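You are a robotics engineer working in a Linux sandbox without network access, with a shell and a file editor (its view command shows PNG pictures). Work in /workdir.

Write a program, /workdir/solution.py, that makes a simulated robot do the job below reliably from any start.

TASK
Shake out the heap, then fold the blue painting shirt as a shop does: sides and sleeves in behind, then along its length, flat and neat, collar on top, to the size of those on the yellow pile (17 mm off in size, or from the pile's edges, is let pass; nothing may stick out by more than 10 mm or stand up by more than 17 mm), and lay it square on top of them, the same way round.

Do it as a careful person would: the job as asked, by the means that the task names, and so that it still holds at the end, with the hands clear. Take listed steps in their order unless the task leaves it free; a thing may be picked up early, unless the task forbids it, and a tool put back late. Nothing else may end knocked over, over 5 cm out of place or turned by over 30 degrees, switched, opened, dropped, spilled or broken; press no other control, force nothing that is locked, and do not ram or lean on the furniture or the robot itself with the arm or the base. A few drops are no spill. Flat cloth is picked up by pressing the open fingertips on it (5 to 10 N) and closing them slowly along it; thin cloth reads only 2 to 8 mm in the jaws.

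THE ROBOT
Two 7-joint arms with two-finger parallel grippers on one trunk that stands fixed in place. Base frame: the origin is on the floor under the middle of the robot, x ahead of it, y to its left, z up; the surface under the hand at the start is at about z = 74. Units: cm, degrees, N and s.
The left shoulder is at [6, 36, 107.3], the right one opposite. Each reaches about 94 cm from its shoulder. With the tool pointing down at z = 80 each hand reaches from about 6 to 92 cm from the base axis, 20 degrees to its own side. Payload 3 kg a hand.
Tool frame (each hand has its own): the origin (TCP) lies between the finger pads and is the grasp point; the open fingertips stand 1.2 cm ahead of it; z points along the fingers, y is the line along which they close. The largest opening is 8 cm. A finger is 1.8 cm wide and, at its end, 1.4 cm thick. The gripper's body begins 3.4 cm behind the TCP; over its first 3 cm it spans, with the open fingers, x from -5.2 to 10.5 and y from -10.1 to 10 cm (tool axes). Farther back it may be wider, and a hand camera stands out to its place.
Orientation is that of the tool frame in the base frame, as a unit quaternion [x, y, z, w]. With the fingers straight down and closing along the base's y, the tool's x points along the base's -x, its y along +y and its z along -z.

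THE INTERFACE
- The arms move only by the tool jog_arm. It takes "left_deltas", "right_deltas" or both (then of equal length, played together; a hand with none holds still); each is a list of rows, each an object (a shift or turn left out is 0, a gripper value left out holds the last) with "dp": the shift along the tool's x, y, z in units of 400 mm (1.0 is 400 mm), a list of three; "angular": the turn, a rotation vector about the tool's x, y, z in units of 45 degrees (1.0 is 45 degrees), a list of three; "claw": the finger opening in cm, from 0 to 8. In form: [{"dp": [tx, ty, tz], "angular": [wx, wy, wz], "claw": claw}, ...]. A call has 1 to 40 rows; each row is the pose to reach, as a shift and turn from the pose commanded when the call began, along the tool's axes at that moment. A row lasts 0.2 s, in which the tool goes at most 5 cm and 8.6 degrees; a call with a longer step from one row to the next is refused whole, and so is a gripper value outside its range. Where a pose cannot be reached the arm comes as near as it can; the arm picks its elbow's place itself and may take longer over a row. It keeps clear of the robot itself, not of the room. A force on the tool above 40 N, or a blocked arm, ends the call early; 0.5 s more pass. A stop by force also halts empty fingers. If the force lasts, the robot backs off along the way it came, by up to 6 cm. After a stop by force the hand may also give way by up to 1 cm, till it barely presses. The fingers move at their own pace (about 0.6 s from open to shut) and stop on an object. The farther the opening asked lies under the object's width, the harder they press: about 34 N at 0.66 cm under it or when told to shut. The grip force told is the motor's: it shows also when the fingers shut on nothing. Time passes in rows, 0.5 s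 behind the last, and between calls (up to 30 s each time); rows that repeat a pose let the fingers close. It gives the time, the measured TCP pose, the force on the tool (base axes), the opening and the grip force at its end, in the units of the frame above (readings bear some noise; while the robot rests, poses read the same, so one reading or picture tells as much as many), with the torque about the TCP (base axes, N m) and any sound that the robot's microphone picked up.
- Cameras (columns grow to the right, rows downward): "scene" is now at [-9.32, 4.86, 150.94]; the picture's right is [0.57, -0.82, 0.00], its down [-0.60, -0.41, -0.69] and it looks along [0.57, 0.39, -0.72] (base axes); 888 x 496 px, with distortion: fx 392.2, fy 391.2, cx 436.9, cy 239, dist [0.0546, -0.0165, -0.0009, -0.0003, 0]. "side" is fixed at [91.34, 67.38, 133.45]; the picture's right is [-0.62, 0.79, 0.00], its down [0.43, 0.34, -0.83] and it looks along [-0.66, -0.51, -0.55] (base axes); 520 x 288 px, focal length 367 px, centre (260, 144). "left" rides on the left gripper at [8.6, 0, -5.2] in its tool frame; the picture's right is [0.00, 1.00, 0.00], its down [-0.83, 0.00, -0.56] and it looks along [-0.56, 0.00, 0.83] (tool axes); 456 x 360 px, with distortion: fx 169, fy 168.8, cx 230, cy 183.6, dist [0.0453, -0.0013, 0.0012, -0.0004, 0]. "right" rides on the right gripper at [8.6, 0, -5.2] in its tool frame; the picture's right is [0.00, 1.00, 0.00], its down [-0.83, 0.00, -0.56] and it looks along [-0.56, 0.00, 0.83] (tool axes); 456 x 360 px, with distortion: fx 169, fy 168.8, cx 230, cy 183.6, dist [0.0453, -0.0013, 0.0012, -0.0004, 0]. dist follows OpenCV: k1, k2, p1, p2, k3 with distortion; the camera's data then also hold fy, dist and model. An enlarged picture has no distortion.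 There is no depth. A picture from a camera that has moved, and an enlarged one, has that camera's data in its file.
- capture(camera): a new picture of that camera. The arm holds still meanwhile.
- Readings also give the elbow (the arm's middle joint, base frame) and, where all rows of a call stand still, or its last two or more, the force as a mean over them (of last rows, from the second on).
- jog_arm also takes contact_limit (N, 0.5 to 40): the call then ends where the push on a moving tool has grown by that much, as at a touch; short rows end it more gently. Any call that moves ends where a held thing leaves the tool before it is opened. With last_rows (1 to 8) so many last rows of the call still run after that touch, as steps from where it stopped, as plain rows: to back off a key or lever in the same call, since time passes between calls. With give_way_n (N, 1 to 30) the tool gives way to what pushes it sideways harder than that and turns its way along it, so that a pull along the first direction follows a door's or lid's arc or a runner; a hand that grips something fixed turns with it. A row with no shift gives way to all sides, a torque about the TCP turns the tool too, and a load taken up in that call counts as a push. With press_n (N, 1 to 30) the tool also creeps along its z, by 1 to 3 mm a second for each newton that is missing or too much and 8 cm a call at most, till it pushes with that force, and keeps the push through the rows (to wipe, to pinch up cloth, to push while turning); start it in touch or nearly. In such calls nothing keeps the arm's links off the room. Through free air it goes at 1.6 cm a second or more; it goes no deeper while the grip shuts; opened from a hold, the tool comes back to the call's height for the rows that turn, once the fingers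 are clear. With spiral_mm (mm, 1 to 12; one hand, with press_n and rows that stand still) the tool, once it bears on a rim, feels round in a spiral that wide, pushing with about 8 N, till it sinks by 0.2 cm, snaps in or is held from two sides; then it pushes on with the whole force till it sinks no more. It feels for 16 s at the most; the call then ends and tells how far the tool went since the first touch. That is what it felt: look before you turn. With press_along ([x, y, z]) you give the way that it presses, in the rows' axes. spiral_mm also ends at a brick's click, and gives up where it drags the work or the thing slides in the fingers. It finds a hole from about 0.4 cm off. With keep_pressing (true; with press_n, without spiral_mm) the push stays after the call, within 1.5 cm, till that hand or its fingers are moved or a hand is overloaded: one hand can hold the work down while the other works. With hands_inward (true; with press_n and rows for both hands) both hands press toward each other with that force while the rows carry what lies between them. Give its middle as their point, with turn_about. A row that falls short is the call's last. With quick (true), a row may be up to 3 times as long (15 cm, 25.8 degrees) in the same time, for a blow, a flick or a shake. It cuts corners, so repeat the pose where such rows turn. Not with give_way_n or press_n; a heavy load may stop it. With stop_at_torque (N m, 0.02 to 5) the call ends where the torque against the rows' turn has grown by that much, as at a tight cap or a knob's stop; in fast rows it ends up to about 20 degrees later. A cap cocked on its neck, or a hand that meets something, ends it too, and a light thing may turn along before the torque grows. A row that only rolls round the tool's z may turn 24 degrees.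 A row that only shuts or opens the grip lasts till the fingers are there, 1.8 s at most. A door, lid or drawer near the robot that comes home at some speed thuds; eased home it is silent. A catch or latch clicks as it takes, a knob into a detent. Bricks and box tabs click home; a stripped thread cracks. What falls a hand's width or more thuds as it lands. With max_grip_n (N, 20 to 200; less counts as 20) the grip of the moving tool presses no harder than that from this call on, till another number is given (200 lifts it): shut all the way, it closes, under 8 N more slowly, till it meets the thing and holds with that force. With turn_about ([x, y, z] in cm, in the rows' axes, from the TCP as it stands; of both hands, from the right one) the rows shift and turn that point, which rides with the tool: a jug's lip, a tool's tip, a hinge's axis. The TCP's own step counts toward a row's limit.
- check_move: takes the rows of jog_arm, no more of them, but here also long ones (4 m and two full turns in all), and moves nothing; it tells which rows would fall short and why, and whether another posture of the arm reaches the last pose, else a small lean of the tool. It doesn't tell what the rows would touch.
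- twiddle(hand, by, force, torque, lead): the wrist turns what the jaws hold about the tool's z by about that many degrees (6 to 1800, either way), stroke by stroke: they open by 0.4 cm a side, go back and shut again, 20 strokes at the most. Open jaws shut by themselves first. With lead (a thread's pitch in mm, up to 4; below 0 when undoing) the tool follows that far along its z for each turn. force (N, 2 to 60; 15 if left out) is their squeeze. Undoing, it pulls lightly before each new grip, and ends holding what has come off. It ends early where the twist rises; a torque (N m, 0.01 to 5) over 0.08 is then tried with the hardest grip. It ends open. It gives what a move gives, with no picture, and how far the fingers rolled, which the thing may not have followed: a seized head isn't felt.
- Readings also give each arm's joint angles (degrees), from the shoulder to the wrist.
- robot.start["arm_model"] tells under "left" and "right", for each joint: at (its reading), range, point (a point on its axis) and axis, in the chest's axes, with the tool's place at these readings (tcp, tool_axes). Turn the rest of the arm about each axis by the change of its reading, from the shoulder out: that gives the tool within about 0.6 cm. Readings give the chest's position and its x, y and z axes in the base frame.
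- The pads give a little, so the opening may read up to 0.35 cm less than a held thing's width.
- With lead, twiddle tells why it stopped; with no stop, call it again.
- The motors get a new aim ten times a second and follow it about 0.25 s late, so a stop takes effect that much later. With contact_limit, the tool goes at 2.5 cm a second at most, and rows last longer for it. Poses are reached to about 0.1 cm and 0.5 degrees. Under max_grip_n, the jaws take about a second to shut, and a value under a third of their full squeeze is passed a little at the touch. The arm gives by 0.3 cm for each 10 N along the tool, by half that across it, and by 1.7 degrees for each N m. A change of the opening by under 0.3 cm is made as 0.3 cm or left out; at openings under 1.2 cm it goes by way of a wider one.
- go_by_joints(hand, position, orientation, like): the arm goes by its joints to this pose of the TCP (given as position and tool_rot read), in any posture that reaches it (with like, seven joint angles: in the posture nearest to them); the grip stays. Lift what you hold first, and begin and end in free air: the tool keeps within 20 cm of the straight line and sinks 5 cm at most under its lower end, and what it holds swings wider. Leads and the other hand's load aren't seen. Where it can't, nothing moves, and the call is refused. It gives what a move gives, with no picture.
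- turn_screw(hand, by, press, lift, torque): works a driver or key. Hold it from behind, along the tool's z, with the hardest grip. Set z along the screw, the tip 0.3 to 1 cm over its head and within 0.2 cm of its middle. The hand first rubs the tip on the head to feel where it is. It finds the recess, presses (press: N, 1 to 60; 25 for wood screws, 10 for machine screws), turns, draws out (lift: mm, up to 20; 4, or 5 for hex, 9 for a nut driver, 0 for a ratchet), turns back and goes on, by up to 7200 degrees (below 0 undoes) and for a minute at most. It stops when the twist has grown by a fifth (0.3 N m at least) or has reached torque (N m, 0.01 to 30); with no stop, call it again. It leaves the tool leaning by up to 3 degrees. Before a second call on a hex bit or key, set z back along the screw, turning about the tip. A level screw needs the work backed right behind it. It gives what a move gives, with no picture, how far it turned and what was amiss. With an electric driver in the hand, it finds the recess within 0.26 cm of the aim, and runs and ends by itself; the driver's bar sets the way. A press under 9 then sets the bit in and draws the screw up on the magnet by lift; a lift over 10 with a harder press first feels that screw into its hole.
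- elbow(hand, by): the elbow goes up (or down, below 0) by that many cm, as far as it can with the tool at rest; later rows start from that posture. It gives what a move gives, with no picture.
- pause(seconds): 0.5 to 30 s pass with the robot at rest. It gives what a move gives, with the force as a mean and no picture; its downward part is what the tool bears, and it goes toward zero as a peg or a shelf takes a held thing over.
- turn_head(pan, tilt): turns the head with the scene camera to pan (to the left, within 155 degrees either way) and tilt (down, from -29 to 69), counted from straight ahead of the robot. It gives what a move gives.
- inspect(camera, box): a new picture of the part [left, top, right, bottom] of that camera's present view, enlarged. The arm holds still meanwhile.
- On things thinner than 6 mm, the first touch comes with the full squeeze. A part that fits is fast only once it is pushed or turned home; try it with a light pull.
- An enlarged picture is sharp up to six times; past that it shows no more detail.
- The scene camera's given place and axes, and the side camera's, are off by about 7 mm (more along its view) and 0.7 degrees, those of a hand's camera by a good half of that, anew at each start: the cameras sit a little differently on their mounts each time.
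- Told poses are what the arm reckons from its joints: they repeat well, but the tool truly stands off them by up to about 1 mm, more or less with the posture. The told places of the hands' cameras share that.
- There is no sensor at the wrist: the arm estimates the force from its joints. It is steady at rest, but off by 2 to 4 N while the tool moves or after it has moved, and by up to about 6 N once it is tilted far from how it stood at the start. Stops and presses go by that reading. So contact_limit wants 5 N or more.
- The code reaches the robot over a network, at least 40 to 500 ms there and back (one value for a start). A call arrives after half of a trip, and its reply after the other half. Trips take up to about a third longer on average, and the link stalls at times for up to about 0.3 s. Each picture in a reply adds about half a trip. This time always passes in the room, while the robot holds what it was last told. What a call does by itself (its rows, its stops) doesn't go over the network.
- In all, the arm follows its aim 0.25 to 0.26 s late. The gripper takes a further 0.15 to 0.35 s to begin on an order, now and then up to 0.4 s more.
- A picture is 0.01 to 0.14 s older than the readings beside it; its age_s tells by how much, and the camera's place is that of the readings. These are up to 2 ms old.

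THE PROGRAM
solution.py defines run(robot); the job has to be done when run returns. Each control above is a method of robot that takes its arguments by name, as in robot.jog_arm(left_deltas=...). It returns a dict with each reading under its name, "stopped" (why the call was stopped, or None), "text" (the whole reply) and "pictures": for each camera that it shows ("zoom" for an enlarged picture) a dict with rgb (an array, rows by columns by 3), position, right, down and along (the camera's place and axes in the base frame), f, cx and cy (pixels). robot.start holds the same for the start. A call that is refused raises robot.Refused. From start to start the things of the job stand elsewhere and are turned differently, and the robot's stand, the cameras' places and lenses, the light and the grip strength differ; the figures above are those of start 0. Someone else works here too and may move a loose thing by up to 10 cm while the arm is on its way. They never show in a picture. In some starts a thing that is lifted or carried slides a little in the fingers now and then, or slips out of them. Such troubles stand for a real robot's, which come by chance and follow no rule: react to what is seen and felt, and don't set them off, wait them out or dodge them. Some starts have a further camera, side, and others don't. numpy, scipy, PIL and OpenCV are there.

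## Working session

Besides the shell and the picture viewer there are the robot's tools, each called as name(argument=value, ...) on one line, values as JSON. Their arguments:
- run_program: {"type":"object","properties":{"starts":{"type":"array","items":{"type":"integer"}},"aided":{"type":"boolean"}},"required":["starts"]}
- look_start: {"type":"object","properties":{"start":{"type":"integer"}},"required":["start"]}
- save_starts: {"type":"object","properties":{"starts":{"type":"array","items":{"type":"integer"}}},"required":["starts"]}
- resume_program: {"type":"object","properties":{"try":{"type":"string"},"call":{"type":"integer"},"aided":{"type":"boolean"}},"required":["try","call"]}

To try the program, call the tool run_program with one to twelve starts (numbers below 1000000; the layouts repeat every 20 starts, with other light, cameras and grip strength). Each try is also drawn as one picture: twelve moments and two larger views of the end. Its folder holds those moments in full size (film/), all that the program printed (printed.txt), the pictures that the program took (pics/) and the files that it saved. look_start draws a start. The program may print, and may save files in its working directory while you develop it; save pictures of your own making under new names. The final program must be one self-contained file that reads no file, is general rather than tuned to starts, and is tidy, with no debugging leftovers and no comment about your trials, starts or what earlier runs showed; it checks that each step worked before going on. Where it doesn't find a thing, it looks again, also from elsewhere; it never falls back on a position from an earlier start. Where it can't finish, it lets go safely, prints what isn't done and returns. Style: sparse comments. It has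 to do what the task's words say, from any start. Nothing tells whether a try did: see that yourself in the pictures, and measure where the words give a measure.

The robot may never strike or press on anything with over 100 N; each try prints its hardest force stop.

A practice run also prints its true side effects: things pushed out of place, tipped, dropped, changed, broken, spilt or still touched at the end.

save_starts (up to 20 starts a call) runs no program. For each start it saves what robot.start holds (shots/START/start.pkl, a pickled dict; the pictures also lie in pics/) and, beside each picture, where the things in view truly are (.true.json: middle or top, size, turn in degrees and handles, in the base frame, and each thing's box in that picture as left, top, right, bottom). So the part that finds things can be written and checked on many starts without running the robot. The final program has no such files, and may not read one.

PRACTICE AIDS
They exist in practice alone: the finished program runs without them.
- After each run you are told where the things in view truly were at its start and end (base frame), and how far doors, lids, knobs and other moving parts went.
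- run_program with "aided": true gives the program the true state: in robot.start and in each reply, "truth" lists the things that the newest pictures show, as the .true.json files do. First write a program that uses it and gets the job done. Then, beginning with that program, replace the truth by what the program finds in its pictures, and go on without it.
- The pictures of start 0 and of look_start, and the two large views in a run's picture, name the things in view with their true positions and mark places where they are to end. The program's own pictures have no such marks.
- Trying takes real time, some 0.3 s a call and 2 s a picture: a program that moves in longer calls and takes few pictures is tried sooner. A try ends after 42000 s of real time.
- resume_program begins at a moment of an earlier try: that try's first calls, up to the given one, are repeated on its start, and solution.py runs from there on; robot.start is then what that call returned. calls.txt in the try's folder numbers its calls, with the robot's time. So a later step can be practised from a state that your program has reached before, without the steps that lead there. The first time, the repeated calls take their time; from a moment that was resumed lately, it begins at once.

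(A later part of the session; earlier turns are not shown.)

```bash
cd /workdir/src; cat c_motion.py
```

```text
# ---------------------------------------------------------------- moving

def attitude(pose):
    yaw, lean_x, lean_y = np.radians(pose[3:6])
    return Rotation.from_rotvec([lean_y, -lean_x, 0]) * Rotation.from_rotvec([0, 0, yaw]) * DOWN


def tips_at(point, height, yaw, lean=(0, 0), opening=0.0):
    """The pose that has the fingertips around a point, with their lowest edge at this height."""
    pose = np.r_[point, 0, yaw, lean, opening].astype(float)
    axes = attitude(pose).as_matrix()
    pose[:2] -= 0.9 * axes[:2, 2]
    pose[2] = height + np.abs(axes[2]) @ (0.9, opening / 2 + 1.4, 1.2)
    return pose


def fingertips(pose):
    return pose[:2] + 0.9 * attitude(pose).apply([0, 0, 1])[:2]


def shifted(pose, way=(0, 0), up=0.0, opening=None):
    pose = pose + np.r_[way, up, 0, 0, 0, 0]
    if opening is not None:
        pose[6] = opening
    return pose


def stretch(hand, pose):
    """Distance from shoulder to wrist; the arm is straight at about 71.7."""
    axis = attitude(pose).apply([0, 0, 1])
    arm = pose[:3] - 21 * axis - SHOULDER[hand]
    return np.hypot(norm(arm - (arm @ axis) * axis) - 8.8, arm @ axis)


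def outward(hand, point):
    return heading(point[:2] - SHOULDER[hand][:2])


def easy_yaw(hand, point, yaw):
    """Of the two yaws that close along the same line, the one in the middle of the wrist's range."""
    return near(yaw, outward(hand, point) + (30 if hand == 'right' else -30), 180)


def turn_between(a, b):
    return abs(b[3] - a[3]) + norm(b[4:6] - a[4:6])


class Arms:
    """Moves the hands in step through keys: dicts of a pose per hand and, if wanted, a 'step' per row."""

    def __init__(self, robot):
        self.robot = robot
        self.pose = {hand: np.r_[np.zeros(6), robot.start[hand + '_grip_width']] for hand in HANDS}
        self.read(robot.start)

    def read(self, reply):
        self.state = reply
        for hand in HANDS:
            turn = Rotation.from_quat(reply[hand + '_tool_rot'])
            axis = turn.apply([0, 0, 1])
            lean = np.degrees(np.arctan2(norm(axis[:2]), -axis[2])) * unit(heading(axis))
            yaw = -(attitude(np.r_[0, 0, 0, 0, lean]).inv() * turn).as_rotvec(degrees=True)[2]
            old = self.pose[hand]
            self.pose[hand] = np.r_[reply[hand + '_position'], near(yaw, old[3]), lean, old[6]]

    def grip(self, hand):
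        return self.state[hand + '_grip_width']

    def holds(self, hand):
        return self.pose[hand][6] == 0 and self.grip(hand) > 0.08

    def trace(self, keys, coarse=False):
        paths = {hand: [self.pose[hand]] for hand in HANDS if any(hand in key for key in keys)}
        for key in keys if paths else ():
            step, turn = (30, 45) if coarse else (key.get('step', 4.6), 8.4)
            legs = [(path, key.get(hand, path[-1])) for hand, path in paths.items()]
            count = max(int(max(norm(end[:3] - path[-1][:3]) / step, turn_between(path[-1], end) / turn)) + 1
                        for path, end in legs)
            for path, end in legs:
                leg = np.linspace(path[-1], end, count + 1)[1:]
                leg[:, 6] = end[6]
                path.extend(leg)
        return {hand: path[1:] for hand, path in paths.items()}

    def rows(self, paths):
        calls = {}
        for hand, path in paths.items():
            start = self.pose[hand]
            back, opening, turn = attitude(start).inv(), start[6], np.zeros(3)
            rows = calls[hand + '_deltas'] = []
            for pose in path:
                short = (back * attitude(pose)).as_rotvec(degrees=True)
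                turn = min(short, short * (1 - 360 / max(norm(short), 1e-6)), key=lambda way: norm(way - turn))
                rows.append({'dp': (back.apply(pose[:3] - start[:3]) / 40).tolist(), 'angular': (turn / 45).tolist()})
                if pose[6] != opening:
                    opening = rows[-1]['claw'] = float(pose[6])
        return calls

    def reaches(self, keys):
        paths = {hand: path[:40] for hand, path in self.trace(keys, coarse=True).items()}
        return 'every row is in reach' in self.robot.check_move(**self.rows(paths))['text']

    def jog(self, paths, **options):
        try:
            reply = self.robot.jog_arm(**self.rows(paths), **options)
        except self.robot.Refused as refusal:
            raise Setback(f'a move was refused: {refusal}') from refusal
        for hand, path in paths.items():
            self.pose[hand] = path[-1]
        self.read(reply)
        if reply['stopped']:
            raise Setback(f"a move was stopped: {reply['stopped']}")

    def move(self, *keys, holding=(), exact=True):
        paths = self.trace(keys)
        while any(paths.values()):
            count = max(1, min(sum(turn_between(self.pose[hand], pose) < 165 for pose in path[:40])
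                               for hand, path in paths.items()))
            self.jog({hand: path[:count] for hand, path in paths.items()})
            for hand, path in paths.items():
                if exact and norm(self.pose[hand][:3] - path[count - 1][:3]) > 1.5:
                    raise Setback(f'the {hand} hand fell short')
            paths = {hand: path[count:] for hand, path in paths.items()}
        self.check(holding)

    def check(self, hands):
        for hand in hands:
            if not self.holds(hand):
                raise Setback(f'the {hand} hand has no hold of the cloth')

    def shake(self, hands, depth, times):
        paths = {hand: [shifted(self.pose[hand], up=-depth), self.pose[hand]] * times + [self.pose[hand]] * 2
                 for hand in hands}
        self.jog(paths, quick=True)
        self.check(hands)

    def pull_taut(self, most):
        """Moves the left hand away from the right one until the cloth pulls; returns their distance."""
        apart = fingertips(self.pose['left']) - fingertips(self.pose['right'])
        way, start = unit(heading(apart)), self.pose['left']
        path = [shifted(start, way * more) for more in np.arange(0.5, most - norm(apart), 0.5)[:40]]
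        if path:
            with suppress(Setback):
                self.jog({'left': path}, contact_limit=5)
        self.check(HANDS)
        return norm(fingertips(self.pose['left']) - fingertips(self.pose['right'])) - 1

    def pinch(self, hands, force, creep=np.zeros(2), wait=1):
        """Presses the open fingertips on the cloth and, after some rows, shuts them; creep keeps one in place."""
        count = int((max(self.pose[hand][6] for hand in hands) - 1.2) / 0.5)
        paths = {}
        for hand in hands:
            pose = self.pose[hand]
            openings = [*[pose[6]] * wait, *np.linspace(pose[6], 1.2, count + 1), 0]
            paths[hand] = [shifted(pose, creep * (pose[6] - max(opening, 0.6)) / 2, 0, opening) for opening in openings]
        self.jog(paths, press_n=force)
        if not all(map(self.holds, hands)):
            raise Miss('a pinch caught nothing')

    def release(self, hands, sweep=np.zeros(2), opening=4.0, rise=8):
        """Opens, strokes the pinched ridge flat and rises."""
        low = {}
        for hand in hands:
            pose = self.pose[hand]
            low[hand] = shifted(pose, up=abs(attitude(pose).as_matrix()[2, 1]) * opening / 2, opening=opening)
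        self.move(low, *({hand: shifted(low[hand], sweep * part, up) for hand in hands}
                         for part, up in ((0.5, 0), (1, 0), (1, rise))))

    def settle(self, hand, pose):
        """Goes to a pose by the joints if the arm has not got there, or only in a twisted posture."""
        joints = self.state[hand + '_joint angles']
        if abs(joints[2]) > 60 or abs(joints[4]) > 90 or norm(self.pose[hand][:3] - pose[:3]) > 1.5:
            with suppress(self.robot.Refused):
                reply = self.robot.go_by_joints(hand=hand, position=pose[:3].tolist(), like=ELBOW_UP,
                                                orientation=attitude(pose).as_quat().tolist())
                self.pose[hand] = pose
                self.read(reply)
```

```bash
cd /workdir/src; cat d_job.py
```

```text
# ---------------------------------------------------------------- the job

class Job:
    def __init__(self, robot):
        self.robot = robot
        self.arms = Arms(robot)
        self.camera_error = np.zeros(2)
        self.front = self.pile = None
        self.setbacks = 0

    # ---- room around the hands

    def surface(self, point, margin=0.0):
        return self.pile.top if self.pile and self.pile.distance(point) < margin else TABLE

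    def clearance(self, pose):
        return min(point[2] - self.surface(point, 0.3) for point in pose[:3] + attitude(pose).apply(HAND_HULL))

    def has_footing(self, pose):
        """Whether both fingers come down beside the pile, or both on it."""
        half = (pose[6] / 2 + 0.7) * unit(pose[3] + 90)
        gaps = [self.pile.distance(fingertips(pose) + side * half) for side in (-1, 1)]
        return min(gaps) > 1.3 or max(gaps) < 0

    def carry(self, hand, point, height, yaw, lean=(0, 0)):
        """A pose for the closed hand, leaning as far as reach needs and high enough to touch nothing."""
        for extra in range(0, 70, 3):
            pose = tips_at(point, height, yaw, lean + extra * unit(outward(hand, point)))
            if stretch(hand, pose) < 70.2:
                break
        return shifted(pose, up=max(0, 0.5 - self.clearance(pose)))

    def grips(self, hand, point, yaw, opening, tilt=0, twists=(0, -15, 15, -30, 30)):
        """Poses that pinch at a point, best first; the hand tilts only about the line it closes along."""
        found = []
        for twist in twists:
            for limit, lean in product((70.7, 71.4), sorted(range(-34, 28), key=lambda lean: abs(lean - tilt))):
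                pose = tips_at(point, self.surface(point) + 0.3, yaw + twist, lean * unit(yaw + twist), opening)
                if stretch(hand, pose) < limit and self.clearance(pose) > 0 and self.has_footing(pose):
                    found.append((abs(twist) + abs(lean - tilt) + 15 * limit, pose))
                    break
        return [pose for _, pose in sorted(found, key=lambda option: option[0])]

    def descend(self, plans, gap=0.7):
        """Brings the open hands down on the grips of the first plan that is in reach; returns its rest."""
        for grips, rest in plans:
            low = {hand: pose - np.r_[attitude(pose).apply([0, 0, gap]), 0, 0, 0, 0] for hand, pose in grips.items()}
            # The right hand gets under the left forearm before that comes down.
            high = {hand: shifted(pose, up=24 if hand == 'left' and len(low) > 1 else 7) for hand, pose in low.items()}
            for hand, pose in high.items():
                while stretch(hand, pose) > 71:
                    pose[:2] -= unit(outward(hand, pose))
            if self.arms.reaches([high, low, grips, *rest]):
                self.arms.move(high, low)
                return rest
        raise Setback('the hands cannot reach the next grip')

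    def withdraw(self):
        """Takes the empty hands up and out of each other's way."""
        left, right = (self.arms.pose[hand] for hand in HANDS)
        key = {'left': shifted(left, up=max(0, 96 - left[2]), opening=8)}
        if norm(right[:3] - PARK[:3]) > 3:
            key['right'] = shifted(right, (PARK[:2] - right[:2]) / 4, max(0, 88 - right[2]), 8)
        while stretch('left', key['left']) > 70.5:
            key['left'][:2] -= unit(outward('left', left))
        return key

    # ---- looking

    def look(self, point, height=48, yaw=0):
        """An enlarged picture by the left hand from above a point, with the right hand parked."""
        pose = np.r_[point, TABLE + height, yaw, -19 * unit(yaw), 8].astype(float)
        pose[:3] -= attitude(pose).apply(HAND_CAMERA)
        while stretch('left', pose) > 70:
            pose[:2] -= 0.5 * unit(outward('left', pose))
        self.arms.move(self.withdraw(), {'left': pose, 'right': PARK}, exact=False)
        self.arms.settle('right', PARK)
        self.arms.settle('left', pose)
        return self.corrected(self.robot.inspect(camera='left', box=[88, 8, 372, 232])['pictures']['zoom'])

    def corrected(self, picture):
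        shift = self.camera_error @ [picture['right'], picture['down']]
        return dict(picture, position=np.asarray(picture['position']) + shift)

    def survey(self):
        """Finds the table's edge, the offset of the hand camera and the pile."""
        self.robot.turn_head(pan=28, tilt=40)
        turned, straight = (self.look(WORK_AREA - (3, 0), yaw=yaw) for yaw in (-180, 0))
        heaps = [find_cloth(picture, 'blue', find_table_front(straight), TABLE + 2) for picture in (turned, straight)]
        if all(heaps) and norm(heaps[0].centre - heaps[1].centre) < 2.5:
            error = (heaps[0].centre - heaps[1].centre) / 2
            self.camera_error = np.linalg.solve(np.array([straight['right'], straight['down']])[:, :2].T, error)
        self.front = find_table_front(self.corrected(straight))
        self.see_pile()

    def see_pile(self):
        top = self.pile.top if self.pile else TABLE + 4
        centre = self.pile.centre if self.pile else None
        for _ in range(3):
            if centre is None:
                centre = self.search('yellow', top)
            picture = self.look(centre, 36)
            shape = find_cloth(picture, 'yellow', self.front, top - 2)
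            centre = shape and shape.centre
            if shape and not shape.cut_off:
                top = self.pile.top if self.pile else self.feel_height(centre)
                self.pile = Pile(find_cloth(picture, 'yellow', self.front, top - 2) or shape, top)
                return
        raise Setback('the yellow pile is not in view')

    def feel_height(self, point):
        above = shifted(self.carry('left', point, TABLE + 10, 0), opening=3)
        self.arms.move({'left': above})
        with suppress(Setback):
            self.arms.jog({'left': [shifted(above, up=-down) for down in np.arange(0.3, 9.5, 0.3)]}, contact_limit=7)
        return TABLE + 10 - (above[2] - self.arms.pose['left'][2])

    def search(self, colour, height=TABLE + 0.3):
        """The rough place of a cloth from wide pictures, taken from elsewhere if need be."""
        for point in (None, WORK_AREA - (0, 25), WORK_AREA + (5, 20)):
            if point is not None:
                self.look(point)
            for camera in ('left', 'scene'):
                shape = find_cloth(self.robot.capture(camera=camera)['pictures'][camera], colour, self.front, height)
                if shape:
                    return (shape.points.min(0) + shape.points.max(0)) / 2
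        raise Setback(f'the {colour} cloth is not in view')

    def see_shirt(self, point=WORK_AREA):
        for _ in range(3):
            picture = self.look(point)
            shirt = find_cloth(picture, 'blue', self.front)
            if shirt and not shirt.cut_off:
                break
            point = self.search('blue')
        if not shirt:
            raise Setback('the blue shirt is not in view')
        if self.pile_moved(picture):
            with suppress(Setback):
                self.see_pile()
        return shirt

    def pile_moved(self, picture):
        yellow = find_cloth(picture, 'yellow', self.front, self.pile.top - 2)
        return yellow and max(map(self.pile.distance, yellow.outline)) > 4

    # ---- shaking out

    def tip_grips(self, hand, shirt, tip):
        """Grips across a tip of the cloth; after a setback they lie deeper and are turned."""
        inward = heading(shirt.points[norm(shirt.points - tip) < 5].mean(0) - tip)
        point = tip + (1.5 + 0.7 * min(self.setbacks, 3)) * unit(inward)
        yaw = easy_yaw(hand, point, inward + 90 + 35 * (self.setbacks % 2))
        # Close to the shoulder an upright hand would be in line with the forearm.
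        tilt = np.clip(2.5 * (43 - norm(point - SHOULDER[hand][:2])), 0, 22)
        tilt *= -np.sign(unit(yaw) @ unit(outward(hand, point)))
        return self.grips(hand, point, yaw, 3.5, tilt, (0, -25, 25, -50, 50, -80, 80))

    def near_spot(self, inset, gap):
        """A place by the table's edge, as near to the right arm as the pile allows."""
        spot = np.array([self.front + inset, 23])
        while min(self.pile.distance(spot + (along, 0)) for along in (0, 6, 12)) < gap:
            spot[1] += 0.5
        return spot

    def trail(self, shirt, tip):
        """Shakes the shirt by one tip and drags it out, with that tip ending near the right arm."""
        self.descend((({'left': grip}, []) for grip in self.tip_grips('left', shirt, tip)), gap=1.6)
        self.arms.pinch(['left'], 9, wait=6)
        start, end = np.array([self.front + 23, 72]), self.near_spot(7, 7)
        self.arms.move({'left': shifted(self.arms.pose['left'], up=20)}, {'left': tips_at(start, TABLE + 56, 0)},
                       holding=['left'])
        self.arms.shake(['left'], 12, 3)
        self.arms.move(*({'left': tips_at(start + (end - start) * part, TABLE + height, 0, (-lean, 0)), 'step': 4}
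                         for part, height, lean in ((0.03, 50, 0), (0.5, 23, 5), (1, 2, 16))), holding=['left'])
        self.arms.release(['left'])

    def spread(self, shirt, *ends):
        """Shakes the shirt by two ends, pulled straight, and drags it down; returns where the ends lie."""
        def hold(point, height, way, slack=0):
            return {'right': self.carry('right', point, TABLE + height, 55, 12 * unit(55)),
                    'left': self.carry('left', point + (span - slack) * unit(way), TABLE + height, 0), 'step': 4.4}

        rights, lefts = (self.tip_grips(hand, shirt, end) for hand, end in zip(('right', 'left'), ends))
        self.descend(({'right': right, 'left': left}, []) for right, left in product(rights[:3], lefts[:2]))
        self.arms.pinch(HANDS, 9)
        span = norm(fingertips(self.arms.pose['left']) - fingertips(self.arms.pose['right']))
        way, end = heading(ends[1] - ends[0]), self.near_spot(5.5, 4)
        self.arms.move(hold(ends[0] + (0, 2), 13, way), hold(end + (20, -4), 43, 80), holding=HANDS)
        span = self.arms.pull_taut(50)
        self.arms.shake(HANDS, 12, 2)
        # The long drag unrolls edges that have curled under.
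        self.arms.move(hold(end + (35, -8), 33, 78), hold(end + (30, -7), 17, 79), hold(end + (14, -2), 7, 84, 0.5),
                       hold(end + (3, 0), 2.5, 89, 1), hold(end, 2, 90, 2.5), holding=HANDS)
        self.arms.release(HANDS)
        return end, end + (0, span)

    def next_tips(self, shirt, collar, laid):
        """One tip to trail the shirt by, or two to spread it by.

        The aim is the wearer's left sleeve in the right hand and the opposite hem corner in the left:
        laid down from there, the collar lies face up and in reach of both hands.
        """
        gaps = np.array([self.pile.distance(point) for point in shirt.outline])
        free = (shirt.outline[:, 0] > self.front + 0.8) & ((gaps > 3) | (gaps < -1.5))
        if self.setbacks > 1 or not free.any():
            inside = shirt.points[norm(shirt.points - shirt.centre) < 3 * (self.setbacks + 1)]
            return [peak(inside, inside @ unit(137 * self.setbacks)) if len(inside) else shirt.points[0]]
        points = shirt.outline[free]
        in_reach = norm(points - SHOULDER['right'][:2]) < 82
        if collar:
            up, across = collar.local(points).T
            index = np.argmax(across * (-1 if collar.face_up else 1) - np.abs(up + 10))
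            sleeve = points[index]
            if 19 < norm(sleeve - collar.middle) < 32:
                corner = peak(points, norm(points - sleeve) * (norm(points - collar.middle) > 32))
                wide = in_reach[index] and corner[1] > sleeve[1] + 25 and norm(corner - sleeve) > 38
                return [sleeve, corner] if wide else [sleeve]
        if laid:
            right = peak(points, -norm(points - laid[0] + (0, 6)))
            corner, other = (peak(points, points @ unit(way)) for way in (40, -40))
            by_sleeves = abs(norm(corner - other) - 30) < 3.5 and abs(heading(corner - other) - 90) < 18
            if not by_sleeves or other[0] < laid[0][0] + 14 or laid[2] > 1:
                return [peak(points, points[:, 0] - 0.6 * shirt.bulk(points))]
            return [peak(points, -norm(points - laid[1] - (0, 6)))] if shirt.face_up() else [right, corner]
        apart = norm(points[:, None] - points) * in_reach[:, None] * (points[:, None, 1] < points[:, 1] - 15)
        if apart.max() > 33:
            return list(points[list(np.unravel_index(apart.argmax(), apart.shape))])
        return [peak(points, 0.3 * norm(points - shirt.centre) - shirt.bulk(points))]

    # ---- laying out by the shoulders

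    def shoulder_hold(self, span, point, height, way, apart=8):
        return {'right': self.carry('right', point, TABLE + height, way, apart * unit(way)),
                'left': self.carry('left', point + span * unit(way), TABLE + height, way - 180, -apart * unit(way))}

    def shoulder_plans(self, collar, most):
        if not collar or not collar.face_up or abs(near(collar.facing, -25) + 25) > 65:
            return []
        if min(map(len, collar.shoulders)) * Shape.STEP < 4:
            return []
        right, left, span = collar.holds(most)
        way = near(heading(left - right), 90)
        high = np.array([self.front + 19.5, 49 - span])
        rest = [self.shoulder_hold(span, right, 8, way + np.clip(82 - way, -15, 15)),
                self.shoulder_hold(span, (right + high) / 2, 27, (way + 2 * 82) / 3),
                self.shoulder_hold(span, high, 47, 82)]
        return [({'right': r, 'left': l}, rest) for tilt in (6, 18)
                for r in self.grips('right', right, way, 4, tilt)[:3]
                for l in self.grips('left', left, way - 180, 4, tilt)[:1]]

    def lay_by_shoulders(self, collar, most):
        """Shakes the shirt by its shoulders and draws it over the table's edge, as far as the right arm reaches."""
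        right, left, span = collar.holds(most)
        rest = self.descend(self.shoulder_plans(collar, most))
        self.arms.pinch(HANDS, 9)
        self.arms.move(*rest, holding=HANDS)
        self.arms.shake(HANDS, 10, 2)
        y = np.clip(self.pile.hull[:, 0, 1].max() + 4, 22, 28)
        end = np.array([SHOULDER['right'][0] + np.sqrt(83 ** 2 - (y + 36) ** 2), y]) + collar.local(right) + (5, 12)
        start = np.array([self.front - 5.5, end[1] + 2.5])
        way = 87 + np.clip(heading(collar.local(left) - collar.local(right)) - 90, -5, 5)
        course = ((start, 45), (start, 31), (start + (end - start) * 0.65, 9), (end, 1.8))
        self.arms.move(*(dict(self.shoulder_hold(span, point, height, way, 12), step=4) for point, height in course),
                       holding=HANDS)
        self.arms.release(HANDS, rise=5)

    def lies_flat(self, shirt, collar):
        """Whether the shirt lies face up at its full width, with both sleeves out and its collar ahead."""
        if not collar or abs(near(collar.facing, 0)) > 30 or not shirt.face_up():
< truncated lines 271-287 >
...= lays and self.lies_flat(shirt, collar)
            if flat and shirt.points[:, 0].min() > self.front + 1:
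                return
            # At first the right shoulder lies in pleats, and is clear only next to the collar.
            most = 9 if lays else 4.3
            can_lay = lays < 4 and self.setbacks < 2 and self.shoulder_plans(collar, most)
            try:
                if can_lay and (not flat or lays < 3 and self.is_creased(shirt, collar)):
                    self.lay_by_shoulders(collar, most)
                    laid, lays = None, lays + 1
                elif flat and collar.middle[0] < self.front + 50 and self.setbacks < 4:
                    self.tug(collar)
                elif len(tips := self.next_tips(shirt, collar, laid)) == 2:
                    laid, lays = (*self.spread(shirt, *tips), laid[2] + 1 if laid else 1), 0
                else:
                    self.trail(shirt, *tips)
                    laid, lays = None, 0
                self.setbacks = 0
            except Setback as setback:
                self.recover(setback)
        raise Setback('the shirt could not be laid out')

    def tug(self, collar):
        """Draws the shirt by its neck until the hem is on the table."""
        point = collar.back - 1.5 * unit(collar.facing)
        distance = max(self.front + 2 * self.pile.length + 2.5 - collar.middle[0], 4)
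        self.descend(({'left': grip}, []) for grip in self.grips('left', point, -90, 4))
        self.arms.pinch(['left'], 9)
        self.arms.move(*(dict(left=self.carry('left', point + (distance * part, 0), TABLE + height, -90), step=2.5)
                         for part, height in ((0.2, 1.5), (0.8, 1.5), (1, 0.7))), holding=['left'])
        self.arms.release(['left'], rise=6)

    # ---- folding

    def fold_behind(self, shirt, line, twin, side, heights, swings, goal=None):
        """Lifts the shirt along a line from hem to shoulder and lays it again with the outer part under it.

        The line is pulled to the length of its twin on the other side, which draws a pleat out of it.
        """
        way = heading(line[1] - line[0])
        along, inward = unit(way), unit(way - 90 * side)
        hem, shoulder = (shirt.rim(np.mean(line, axis=0), sign * along) - 1.5 * sign * along for sign in (-1, 1))
        length = norm(shoulder - hem)
        pleat = np.clip(norm(shirt.rim(twin, along) - shirt.rim(twin, -along)) - 3.5 - length, 0, 4)
        end, end_way = goal or (hem - 0.8 * inward, way)
        back, heights, swings = unit(end_way - 90 * side), np.array(heights), np.array(swings)

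        def hold(point, way, lifts, swings, tension, twist, lean, roll=0):
            span = length + pleat + tension
            right = point + (2.2 + swings[0]) * back
            left = point + span * unit(way) + (1.7 + swings[1]) * back
            left += (right - left) * (1 - span / np.hypot(norm(left - right), lifts[1] - lifts[0]))
            return {'right': self.carry('right', right, TABLE + lifts[0], way + twist,
                                        lean * unit(way + twist) + roll * back),
                    'left': self.carry('left', left, TABLE + lifts[1], way)}

        def plans():
            rights = self.grips('right', hem, way, 5, 8, (0, 15, 30))[:3]
            lefts = self.grips('left', shoulder, way, 4, 0, (0, -15))[:1]
            for right, left, roll in product(rights, lefts, (15, 15 - 30 * side)):
                hand = right[3] - way, norm(right[4:6])
                yield {'right': right, 'left': left}, [
                    hold(hem, way, (3, 3), (0.5, 0.5), 0.4 - pleat, *hand),
                    hold((hem + end) / 2, (way + end_way) / 2, 0.75 * heights, swings / 2, 0.9, *hand),
                    hold(end, end_way, heights, swings, 1.1, *hand, roll),
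                    dict(hold(end, end_way, (4, 5), (6, 7), 1.1, *hand, roll), step=3),
                    dict(hold(end, end_way, (1.3, 1.4), (0.3, 0.3), 1.1, *hand), step=2),
                    hold(end, end_way, (1.2, 1.3), (0, 0), 0.2, *hand)]

        rest = self.descend(plans())
        self.arms.pinch(HANDS, 10, creep=inward)
        self.arms.move(*rest, holding=HANDS)
        self.arms.release(HANDS, -2.7 * back, 3.5)

    def strip_site(self):
        """Hem corner and direction for the first folded edge: clear of the pile, and near the right arm."""
        pile, sites = self.pile, []
        for way, y in product(range(0, 16, 2), np.arange(20, 32, 0.25)):
            along, across = unit(way), unit(way + 90)
            corner = np.array([self.front + 2.2 + pile.width * along[1], y])
            if min(pile.distance(corner + a * along) - 1.8 * (16 < a < 26) for a in range(0, 46, 2)) > 1.3:
                hem, middle = (norm(corner + a * along + b * across - SHOULDER['right'][:2])
                               for a, b in ((2, pile.width - 1.5), (pile.length - 2, 2)))
                sites.append((max(hem - 3, middle), way, corner))
        if not sites:
            raise Setback('there is no room beside the pile')
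        _, way, corner = min(sites, key=lambda site: site[0])
        return corner, way

    def fold_first_side(self):
        """Folds the right side behind; returns the hem corner and direction of the folded edge."""
        shirt = self.see_shirt(WORK_AREA - (0, 4))
        collar = find_collar(shirt, 20)
        if not collar:
            raise Setback('the collar does not lie flat')
        width = self.pile.width - SPREAD
        way = heading(collar.middle - shirt.centre)
        corners = [shirt.farthest(unit(way + turn)) for turn in (135, -135)]
        hem = np.mean(corners, axis=0)
        if norm(corners[0] - corners[1]) < 1.4 * self.pile.width or norm(collar.middle - hem) < 1.75 * self.pile.length:
            raise Setback('the hem does not lie flat')
        aside = (width / 2 + 0.4) * unit(heading(collar.middle - hem) - 90)
        corner, site = self.strip_site()
        self.fold_behind(shirt, [hem + aside, collar.middle + aside], (hem + collar.middle) / 2 - aside, -1,
                         (14, 23), (18, 25), (corner + 1.5 * unit(site), site))
        return corner, site

    def fold_second_side(self, corner, site):
        """Folds the left side behind; returns the middle and direction of the strip."""
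        shirt = self.see_shirt(corner + 23 * unit(site) + 12 * unit(site + 90))
        width = self.pile.width - SPREAD
        point, facing = shirt.side(site - 90)
        along, across = unit(facing + 90), -unit(facing)
        if np.percentile((shirt.points - point) @ across, 0.2) < -1:
            raise Setback('the first side is not folded in')
        point = point + along * ((shirt.centre - point) @ along)
        line = [point - 20 * along + (width + 0.2) * across, point + 20 * along + (width - 0.2) * across]
        self.fold_behind(shirt, line, point + 1.5 * across, 1, (13, 18), (13, 15))
        return point + width / 2 * across, facing + 90

    def measure_strip(self, middle, way):
        """The middle of the line for the last fold, the strip's direction and its width there."""
        shirt = self.see_shirt(middle)
        (a, facing_a), (b, facing_b) = shirt.side(way - 90), shirt.side(way + 90)
        way = (facing_a + facing_b) / 2
        along, across = unit(way), unit(way + 90)
        local = (shirt.outline - (a + b) / 2) @ axes_of(way).T
        if not -3.3 < np.ptp(local[:, 1]) - self.pile.width < 0.8:
            raise Setback('the sides are not folded to the size of the pile')
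        middle = (a + b) / 2 + (local[:, 0].max() - self.pile.length - 0.6) * along
        a, b = shirt.rim(middle, -across), shirt.rim(middle, across)
        return (a + b) / 2, way, norm(b - a)

    def lay_on_pile(self, middle, way):
        """Lifts the strip by its middle and lays it on the pile with the lower half under the collar's half."""
        self.see_pile()
        middle, way, width = self.measure_strip(middle, way)
        pile, reach = self.pile, width / 2 - 4.2
        ahead = unit(pile.facing)

        def hold(point, height, way, right, twist, lean, apart):
            across = unit(way + 90)
            return {'right': self.carry('right', point - (right + 0.2) * across, height, way + 90 + twist,
                                        apart[0] * across + lean * unit(way)),
                    'left': self.carry('left', point + (reach + 0.2) * across, height, way - 90,
                                       -apart[1] * across + lean * unit(way))}

        def plans():
            rights = [(offset, grip) for offset in reach + np.arange(3) for grip in self.grips(
                'right', middle - offset * unit(way + 90), way + 90, 7.2, 15, (0, -10, -20, -35, 15))[:2]]
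            for (offset, right), (lean, last) in product(rights, ((25, 35), (25, 22), (15, 10))):
                twist, tilt = right[3] - way - 90, norm(right[4:6])
                apart = (tilt, np.clip(34 - tilt, 8, 24))
                rest = [hold(middle, TABLE + 5, way, offset, twist, 0, apart),
                        hold(middle, pile.top + 25, way, offset, twist, lean / 2, (17, 17))]
                for place, height, tip, step in ((pile.length / 2, 25, lean, 4), (pile.length / 2 + 1.3, 21, lean, 3),
                                                 (-3, 6.5, lean, 3), (3 - pile.length / 2, 1.1, last, 2)):
                    key = hold(pile.at(place, 0), pile.top + height, pile.facing, offset, twist / 2, tip, (17, 17))
                    rest.append(dict(key, step=step))
                for left in self.grips('left', middle + reach * unit(way + 90), way - 90, 7.2, apart[1])[:1]:
                    yield {'right': right, 'left': left}, rest

        rest = self.descend(plans())
        self.arms.pinch(HANDS, 10)
        self.arms.move(*rest[:3], holding=HANDS)
        self.arms.move(*rest[3:], holding=HANDS)
        held = dict(self.arms.pose)
        self.arms.move(*({hand: shifted(held[hand], -back * ahead, up, 3) for hand in HANDS}
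                         for back, up in ((0, 0.5), (1.5, 1), (3, 2), (4, 9))))

    def pat(self):
        """Presses the ridges of the folded shirt down, from the collar's end to the fold."""
        keys = []
        for place in ((6, 5.3), (2, 5.3), (-2, 5.3), (-8, 5.3), (-8, -5.3), (-2, -5.3), (2, -5.3), (6, -5.3)):
            pose = self.carry('left', self.pile.at(*place), self.pile.top + 0.9, self.pile.facing)
            keys += [{'left': shifted(pose, up=up, opening=3)} for up in (4, 0, 0, 4)]
        self.arms.move({'left': shifted(keys[0]['left'], up=5)}, *keys)

    def nudge(self, place, side):
        """Pushes a side of the folded shirt in where it hangs over the pile."""
        pile, keys = self.pile, []
        for out, up, step in ((4.5, 6, 4.6), (4.5, -0.5, 4), (1.3, -0.5, 1), (1, 0.3, 0.5),
                              (0, 0.3, 0.6), (0, 0.3, 1), (2, 0.5, 2), (3, 6, 4)):
            pose = self.carry('left', pile.at(place, side * (pile.width / 2 + out)), pile.top + up, pile.facing - 90)
            keys.append({'left': shifted(pose, opening=3), 'step': step})
        self.arms.move(*keys)

    def see_result(self):
        """The outline of the folded shirt along and across the pile, and how far it lies beyond each edge."""
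        pile = self.pile
        picture = self.look(pile.centre, 36)
        shirt = find_cloth(picture, 'blue', self.front, pile.top + 1.5)
        if not shirt or self.pile_moved(picture):
            raise Setback('the shirt is not on the pile')
        outline = (shirt.outline - pile.centre) @ axes_of(pile.facing).T
        return outline, np.r_[outline.max(0), -outline.min(0)] - np.tile([pile.length, pile.width], 2) / 2

    def square_up(self):
        """Pushes in what hangs over, pats the shirt flat and checks its edges against the pile's."""
        for attempt in range(3):
            outline, beyond = self.see_result()
            sides = [side for side, over in ((1, beyond[1]), (-1, beyond[3])) if 0.8 < over < 3.2]
            if attempt == 2 or attempt and not sides:
                break
            for side in sides:
                bulge = outline[side * outline[:, 1] > np.max(side * outline[:, 1]) - 0.5]
                self.nudge(np.clip(np.median(bulge[:, 0]), -8, 8), side)
            self.pat()
        if np.abs(beyond).max() > 1.7 or np.abs(beyond[:2] + beyond[2:] - 0.4).max() > 2:
            raise Setback('the folded shirt does not match the pile')

    # ---- the whole

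    def put_down(self, held):
        """Lowers what the hands hold on the free part of the table."""
        pose = dict(self.arms.pose)
        way = np.array([52, 27 if 'right' in held else 45]) - pose[held[-1]][:2]
        aside = {'left': np.array([55., 66, 105, 0, 0, 0, 8]), 'right': PARK}
        free = {hand: key for hand, key in self.withdraw().items() if hand not in held}
        raised = {hand: shifted(pose[hand], up=3) for hand in held}
        self.arms.move({**free, **raised}, {**aside, **raised},
                       *({hand: self.carry(hand, pose[hand][:2] + way * part, TABLE + height, pose[hand][3])
                          for hand in held} for part, height in ((0.4, 48), (1, 44), (1, 8))), exact=False)

    def let_go(self):
        held = [hand for hand in HANDS if self.arms.holds(hand)]
        if any(self.arms.pose[hand][2] > self.surface(self.arms.pose[hand]) + 6 for hand in held):
            with suppress(Setback):
                self.put_down(held)
        low = [hand for hand, pose in self.arms.pose.items() if pose[6] == 0 or pose[2] < self.surface(pose, 5) + 6]
        with suppress(Setback):
            self.arms.release(low)

    def in_time(self):
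        return self.arms.state['time_s'] < TIME_LIMIT and self.setbacks < 12

    def recover(self, setback):
        print(f'Trying again, as {setback}.')
        self.setbacks += 1
        self.let_go()

    def insist(self, step, *arguments):
        """Takes a step anew if its pinch misses."""
        for _ in range(2):
            try:
                return step(*arguments)
            except Miss as miss:
                self.recover(miss)
        return step(*arguments)

    def work(self):
        while True:
            try:
                self.lay_out()
                edge = self.insist(self.fold_first_side)
                strip = self.insist(self.fold_second_side, *edge)
                self.insist(self.lay_on_pile, *strip)
                return self.square_up()
            except Setback as setback:
                if not self.in_time():
                    raise
                self.recover(setback)


def run(robot):
    job = Job(robot)
    try:
        job.survey()
        job.work()
        print('The folded shirt lies on the pile.')
    except (Setback, robot.Refused) as trouble:
        print(f'Not done: {trouble}.')
        job.let_go()
        with suppress(Setback):
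            job.arms.move(job.withdraw())
```

```bash
cd /workdir/src; sed -n 262,312p d_job.py; echo ------; cat z_dev.py y_all.py; echo -----; cat mock3.py | head -100; ls /workdir /workdir/runs 2>/dev/null | head -60
```

```text
        way = 87 + np.clip(heading(collar.local(left) - collar.local(right)) - 90, -5, 5)
        course = ((start, 45), (start, 31), (start + (end - start) * 0.65, 9), (end, 1.8))
        self.arms.move(*(dict(self.shoulder_hold(span, point, height, way, 12), step=4) for point, height in course),
                       holding=HANDS)
        self.arms.release(HANDS, rise=5)

    def lies_flat(self, shirt, collar):
        """Whether the shirt lies face up at its full width, with both sleeves out and its collar ahead."""
        if not collar or abs(near(collar.facing, 0)) > 30 or not shirt.face_up():
            return False
        up, across = ((shirt.outline - collar.middle) @ axes_of(heading(collar.middle - shirt.centre)).T).T
        body, sleeves = across[np.abs(up + 25) < 1], across[up > -20]
        return len(body) > 1 and 28.5 < np.ptp(body) < 35 and min(sleeves.max(), -sleeves.min()) > 15

    def is_creased(self, shirt, collar):
        creases = shirt.creases()
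        local = collar.local(creases[creases[:, 0] > self.front + 1])
        return ((np.abs(local[:, 1]) < 12.5) & (norm(local) > 8.5)).sum() * CELL ** 2 > 16

    def lay_out(self):
        """Works from any state to a shirt that lies flat, with all of it on the table."""
        laid, lays = None, 0
        while self.in_time():
            shirt = self.see_shirt(WORK_AREA - (0, 4 * bool(lays)))
            collar = find_collar(shirt, 16 if lays else 7)
            flat = lays and self.lies_flat(shirt, collar)
            if flat and shirt.points[:, 0].min() > self.front + 1:
                return
            # At first the right shoulder lies in pleats, and is clear only next to the collar.
            most = 9 if lays else 4.3
            can_lay = lays < 4 and self.setbacks < 2 and self.shoulder_plans(collar, most)
            try:
                if can_lay and (not flat or lays < 3 and self.is_creased(shirt, collar)):
                    self.lay_by_shoulders(collar, most)
                    laid, lays = None, lays + 1
                elif flat and collar.middle[0] < self.front + 50 and self.setbacks < 4:
                    self.tug(collar)
                elif len(tips := self.next_tips(shirt, collar, laid)) == 2:
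                    laid, lays = (*self.spread(shirt, *tips), laid[2] + 1 if laid else 1), 0
                else:
                    self.trail(shirt, *tips)
                    laid, lays = None, 0
                self.setbacks = 0
            except Setback as setback:
                self.recover(setback)
        raise Setback('the shirt could not be laid out')

    def tug(self, collar):
        """Draws the shirt by its neck until the hem is on the table."""
        point = collar.back - 1.5 * unit(collar.facing)
        distance = max(self.front + 2 * self.pile.length + 2.5 - collar.middle[0], 4)
------


# ================================================================ dev epilogue
import sys as _sys, time as _time, pickle as _pickle, traceback as _tb
_T0 = _time.time()
_plain_run = run


def _where():
    f, names = _sys._getframe(2), []
    while f:
        if f.f_code.co_name not in ('run', 'work', 'jog', 'move', '<genexpr>', '<listcomp>', 'call', '<module>', 'stage', 'reaches', 'insist', 'lay_out') and f.f_globals is globals():
            names.append(f.f_code.co_name)
        f = f.f_back
    return '/'.join(names[::-1])


class Logged:
    def __init__(self, robot):
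        self.r, self.start, self.Refused, self.n = robot, robot.start, robot.Refused, 0

    def __getattr__(self, name):
        def call(**kw):
            tag = _where()
            reply = getattr(self.r, name)(**kw)
            self.n += 1
            if name == 'check_move':
                if 'every row' not in reply['text']:
                    print(f'  #{self.n} CHECK {tag}: ' + reply['text'].replace('\n', ' ')[:260])
                return reply
            if name in ('capture', 'inspect'):
                print(f'  #{self.n} {name} {kw.get("camera")} {tag}')
                for t in reply.get('truth') or []:
                    if 'blue painting' in t['name']:
                        print('     truth', *(f'{k}={t.get(k)}'.replace(' ', '') for k in ('corners', 'own_corners', 'neck', 'top_z')))
                        break
                return reply
            s = f'#{self.n} t={reply["time_s"]:.1f} r={_time.time() - _T0:.0f} {tag if name == "jog_arm" else name}'
            for h in HANDS:
                s += ' | %s %s w%.2f F%s q%s' % (h[0], np.round(reply[h + '_position'], 1).tolist(), reply[h + '_grip_width'],
                                                 np.round(reply[h + '_contact_force']).astype(int).tolist(),
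                                                 np.round(reply[h + '_joint angles']).astype(int)[[2, 4, 5]].tolist())
            print(s.replace(', ', ','), reply['stopped'] or '', flush=True)
            for where, cameras in SNAP.items():
                if name == 'jog_arm' and tag.endswith(where):
                    for camera in cameras:
                        self.r.capture(camera=camera)
                        self.n += 1
                        print(f'  #{self.n} snap {camera}')
            return reply
        return call


def run(robot):
    try:
        stage(Logged(robot))
    except Exception:
        print(_tb.format_exc())


def sideviews(job):
    """Low oblique views of the finished pile."""
    pile = job.pile
    for way in (pile.facing - 90, pile.facing):
        target = np.r_[pile.centre, pile.top]
        for yaw in (way,):
            pose = np.r_[0, 0, 0, yaw, 35 * unit(yaw), 8].astype(float)
            axes = attitude(pose)
            pose[:3] = target - 30 * axes.apply([-0.56, 0, 0.83]) - axes.apply(HAND_CAMERA)
            pose[2] = max(pose[2], pile.top + 9)
            key = {'left': pose}
            if job.arms.reaches([key]):
                job.arms.move(key, exact=False)
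                job.robot.inspect(camera='left', box=[128, 90, 332, 250])


def stereo(job, centre, top):
    for side in (-1, 1):
        pose = np.r_[centre + (1, 6 * side), top + 30, 0, -15, 0, 8].astype(float)
        pose[:3] -= attitude(pose).apply(HAND_CAMERA)
        job.arms.move(job.withdraw(), {'left': pose, 'right': PARK}, exact=False)
        job.robot.inspect(camera='left', box=[125 - 32 * side, 35, 335 - 32 * side, 205])

SNAP = {'spread/shake': ['scene'], 'lay_by_shoulders/shake': ['scene'], 'lay_on_pile': ['scene']}
TIME_LIMIT = 340
_find_collar = find_collar


def find_collar(shape, misfit):
    best = _find_collar(shape, misfit)
    loose = _find_collar(shape, 30)
    print('   area %.0f' % (shape.mask.sum() * CELL ** 2), 'spots', count_spots(shape.plain), 'collar', best and round(best.misfit, 1), 'loose',
          loose and (round(loose.misfit, 1), bool(loose.face_up), [len(s) / 4 for s in loose.shoulders], np.round(loose.middle).tolist(), round(loose.facing)))
    return best


_see_result = Job.see_result


def see_result(self):
    outline, beyond = _see_result(self)
    print('   beyond', np.round(beyond, 1))
    return outline, beyond


Job.see_result = see_result


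def stage(robot):
    global Job
    plain = Job
    jobs = []
    Job = lambda robot: jobs.append(plain(robot)) or jobs[0]
    _plain_run(robot)
    job = jobs[0]
    p = job.pile
    print('front', job.front, 'err', job.camera_error, 'pile', p.centre, p.facing, p.length, p.width, p.top)
    if p.distance(job.arms.pose['left']) < 12:
        stereo(job, p.centre, p.top + 2)


_is_creased = Job.is_creased


def is_creased(self, shirt, collar):
    creases = shirt.creases()
    local = collar.local(creases[creases[:, 0] > self.front + 1])
    print('   creases %.0f' % (((np.abs(local[:, 1]) < 12.5) & (norm(local) > 8.5)).sum() * CELL ** 2))
    return _is_creased(self, shirt, collar)


Job.is_creased = is_creased
-----
"""Closed-loop mock with my rough cloth model: python3 mock3.py flags seeds...  (v verbose, f stop when flat, p pictures)"""
import sys,os; os.environ['OPENBLAS_NUM_THREADS']='1'; sys.path.insert(0,'/workdir/dev/sur')
from cloth import Cloth
from mock2 import *
from vis import montage
import io,contextlib,traceback
cv2.setNumThreads(1)
class Done(BaseException): pass
def where():
    f,n=sys._getframe(1),[]
    while f:
        if f.f_code.co_filename.endswith('solution.py'): n.append(f.f_code.co_name)
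        f=f.f_back
    return n
class Phys(Mock):
    def __init__(s,seed,verbose=False,miss=.05):
        Mock.__init__(s,seed%20,verbose=verbose); s.rng=r=np.random.default_rng(seed); s.miss=miss; s.c=c=Cloth(bend=r.choice([4000,8000])); s.ims=[]; s.acts=[]
        t=PILES[s.k]; f=t['yaw']+90; c.pile=(np.array(t['centre'][:2]),np.array([U(f),U(f+90)])); I=np.eye(3); a=r.uniform(0,360)
        c.put(np.c_[(c.V+(0,21))@np.array([U(a),U(a+90)])+(58,42),np.full(c.n,125)]); i=r.integers(c.n); c.grab('x',[i],[[0,0,0]],(c.x[i].copy(),I))
        c.go(1.5,{'x':(np.array([58,42,128.]),I)}); c.go(1)
        for z in range(120,78,-6): c.go(.25,{'x':(np.r_[(58,42)+5*U(z*15),z],I)})
        c.drop('x'); c.go(1)
        s.sp=[]
        for p in SPOTS:
            t=np.argmin(np.linalg.norm(c.V[c.T].mean(1)-(p[0],-p[1]),axis=1)); s.sp.append(t)
    def where(s): return where()
    def pose(s,h): x,R,_,_=s.arm[h].fk(s.arm[h].q); return x,R
    def ground(s,p):
        c,ax=s.c.pile; return 78.2 if (np.abs(ax@(p[:2]-c))<(11.4,9.4)).all() else 74
    def jog_arm(s,left_deltas=None,right_deltas=None,quick=False,press_n=None,contact_limit=None,**kw):
        rows={h:r for h,r in (('left',left_deltas),('right',right_deltas)) if r}; c=s.c; wh=where(); tag='/'.join(w for w in wh[::-1] if w not in('run','work','jog','move','stage'))
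        n=len(next(iter(rows.values()))); assert 1<=n<=40 and all(len(r)==n for r in rows.values()),n
        o={h:s.pose(h) for h in rows}; last={h:(np.zeros(3),Rot.identity()) for h in rows}; worst={}; gap=99; stopped=None; f0=dict(c.force); top=0
        if press_n:
            for h in rows:
                x,R=o[h]; low=x[2]-np.abs(R[2])@(.9,s.w[h]/2+1.4,1.2); o[h]=(x+R[:,2]*(low-s.ground(x)-.15)/-R[2,2],R)
        for i in range(n):
            dt=.2
            for h,r in rows.items():
                a=s.arm[h]; dp=np.array(r[i].get('dp',[0,0,0]))*40; dr=Rot.from_rotvec(np.array(r[i].get('angular',[0,0,0]))*np.pi/4); m=3 if quick else 1
                assert np.linalg.norm(dp-last[h][0])<=5*m and np.degrees((last[h][1].inv()*dr).magnitude())<=8.6*m,(h,i,dp,last[h][0])
                if contact_limit: dt=max(dt,np.linalg.norm(dp-last[h][0])/2.5)
                last[h]=(dp,dr); a.q,e,an=a.ik(o[h][0]+o[h][1]@dp,Rot.from_matrix(o[h][1])*dr,it=25)
                if e>.3 or an>1.5: worst[h]=max(worst.get(h,(0,)),(round(float(e),1),round(float(an),1),i,np.degrees(a.q).round().tolist()))
                if 'claw' in r[i]:
                    w=r[i]['claw']; assert 0<=w<=8; s.w[h]=w
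                    if w>1 and h in c.held: c.drop(h)
                    if w==0:
                        x,R=s.pose(h); l=(c.x-x)@R; d=np.hypot(l[:,0],l[:,1]); ids=np.nonzero((d<max(1.35,d.min()+.01))&(d<1.7)&(np.abs(l[:,2])<4))[0]
                        if len(ids) and s.rng.random()>s.miss: c.grab(h,ids,l[ids]*(1,1,0)+(0,0,.7),(x,R)); s.w[h]=.3
                        s.acts.append((h[0],np.round(c.V[ids].mean(0)).astype(int).tolist() if h in c.held else None))
            c.go(dt,{h:s.pose(h) for h in rows if h in c.held}); s.t+=.45 if press_n else dt
            top=max([top]+[np.linalg.norm(f) for f in c.force.values()])
            if i%3==2 or i==n-1: gap=min(gap,s.gap())
            if contact_limit:
                if any(np.linalg.norm(c.force[h]-f0[h])>contact_limit/3 for h in c.held) or any(not c.held and s.pose(h)[0][2]<s.ground(s.pose(h)[0])+1.3 for h in rows): stopped='touch'; break
        c.go(.7); s.t+=.7+bool(press_n)*1.3
        if worst: s.warn.append(f'SHORT {tag} {worst}')
        if gap<0: s.warn.append(f'GAP {tag} {gap:.1f}')
        if top>5: s.warn.append(f'PULL {tag} {top:.1f}')
        st=s.state(); st['stopped']=stopped
        [s.acts.append(w) for w in wh if w in ('trail','spread','lay_by_shoulders','tug','fold_behind','lay_on_pile','nudge') and w not in s.acts[-1:] and press_n is None and c.held and 'release' not in wh]
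        if s.v: print(f'{s.t:6.1f} {tag:45s} n={n} gap={gap:.0f}',np.round(st['left_position'],1),np.round(st['right_position'],1),stopped or '')
        return st
    def shot(s,camera,box=None):
        s.poly=np.array([(0,0),(0,.1),(.1,0)],float); wh=s.where; s.where=lambda:[]; p=Mock.shot(s,camera,box); s.where=wh; c=s.c; im=p['rgb']
        true=dict(p,position=p['position']+(s.err[0]*p['right']+s.err[1]*p['down'])*(camera in s.arm)); uv=(project(true,c.x)*16).astype(np.int32)
        for t in c.T: cv2.fillConvexPoly(im,uv[t],(75,125,195),cv2.LINE_8,4)
        for t in s.sp:
            X=c.x[c.T[t]]
            if np.cross(X[1]-X[0],X[2]-X[0])@(p['position']-X[0])>0: cv2.fillConvexPoly(im,uv[c.T[t]],(230,220,100),cv2.LINE_8,4)
        if {'see_shirt','see_result'}&set(where()):
            s.ims.append((c.top(4),f'{s.t:.0f}')); s.acts.append(f'|{len(s.ims)-1}')
        return p
if __name__=='__main__':
    fl=sys.argv[1]; src=open(os.environ.get('SOL','/tmp/clean.py')).read(); ims=[]; labs=[]; T=[]
    for k in sys.argv[2:]:
        g={}; exec(compile(src,'solution.py','exec'),g); m=Phys(int(k),'v' in fl); out=io.StringIO()
        def face(col):
            c=m.c; k=np.argsort(np.linalg.norm(c.V[c.T].mean(1)-(0,-4),axis=1))[:8]; X=c.x[c.T[k]]
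            return bool(np.cross(X[:,1]-X[:,0],X[:,2]-X[:,0])[:,2].sum()>0 and np.linalg.norm(X.mean((0,1))[:2]-col.middle)<8)
        g['Collar'].face_up=property(face)
        g['Job'].is_creased=lambda j,s,c:m.rng.random()<.5
        if 'f' in fl:
            def stop(*a,**k): raise Done
            g['Job'].fold_behind=stop
        with contextlib.redirect_stdout(sys.stdout if 'v' in fl else out):
            try: g['run'](m)
            except Done: print('flat')
            except Exception: print(traceback.format_exc())
        print('== seed',k,'time',round(m.t),' '.join(a if isinstance(a,str) else f'{a[0]}{a[1]}'.replace(' ','') for a in m.acts).replace('|','\n   ' if 'l' in fl else '|')); T.append(round(m.t))
        print('   ',out.getvalue().replace('Trying again, as ','').replace('\n',' / ')[:1500])
        if 'w' in fl: [print('   ',w[:200]) for w in m.warn[:12]]
        for j,(im,t) in enumerate(m.ims[:16]): ims.append(im); labs.append(f'{k}:{j} t={t}')
        sys.stdout.flush()
    print('times',T,'mean',np.mean(T))
    if 'p' in fl: montage(ims[:56],7,labels=labs,out='/workdir/dev/m%s.jpg'%sys.argv[2])
/workdir:
dev
pics
runs
shots
solution.py
src
start0

/workdir/runs:
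002_start0
003_start0
003_start1
003_start10
003_start11
003_start2
003_start3
003_start4
003_start5
003_start6
003_start7
003_start8
003_start9
004_start9
005_start9
006_start9
007_start9
008_start9
009_start9
010_start9
011_start9
012_start9
013_start9
014_start9
015_start9
016_start9
017_start9
018_start9
019_start9
020_start9
021_start9
022_start9
023_start0
023_start1
023_start2
023_start4
024_start0
024_start1
024_start13
024_start6
025_start12
025_start14
025_start15
025_start17
026_start16
026_start18
026_start19
026_start3
027_start3
```

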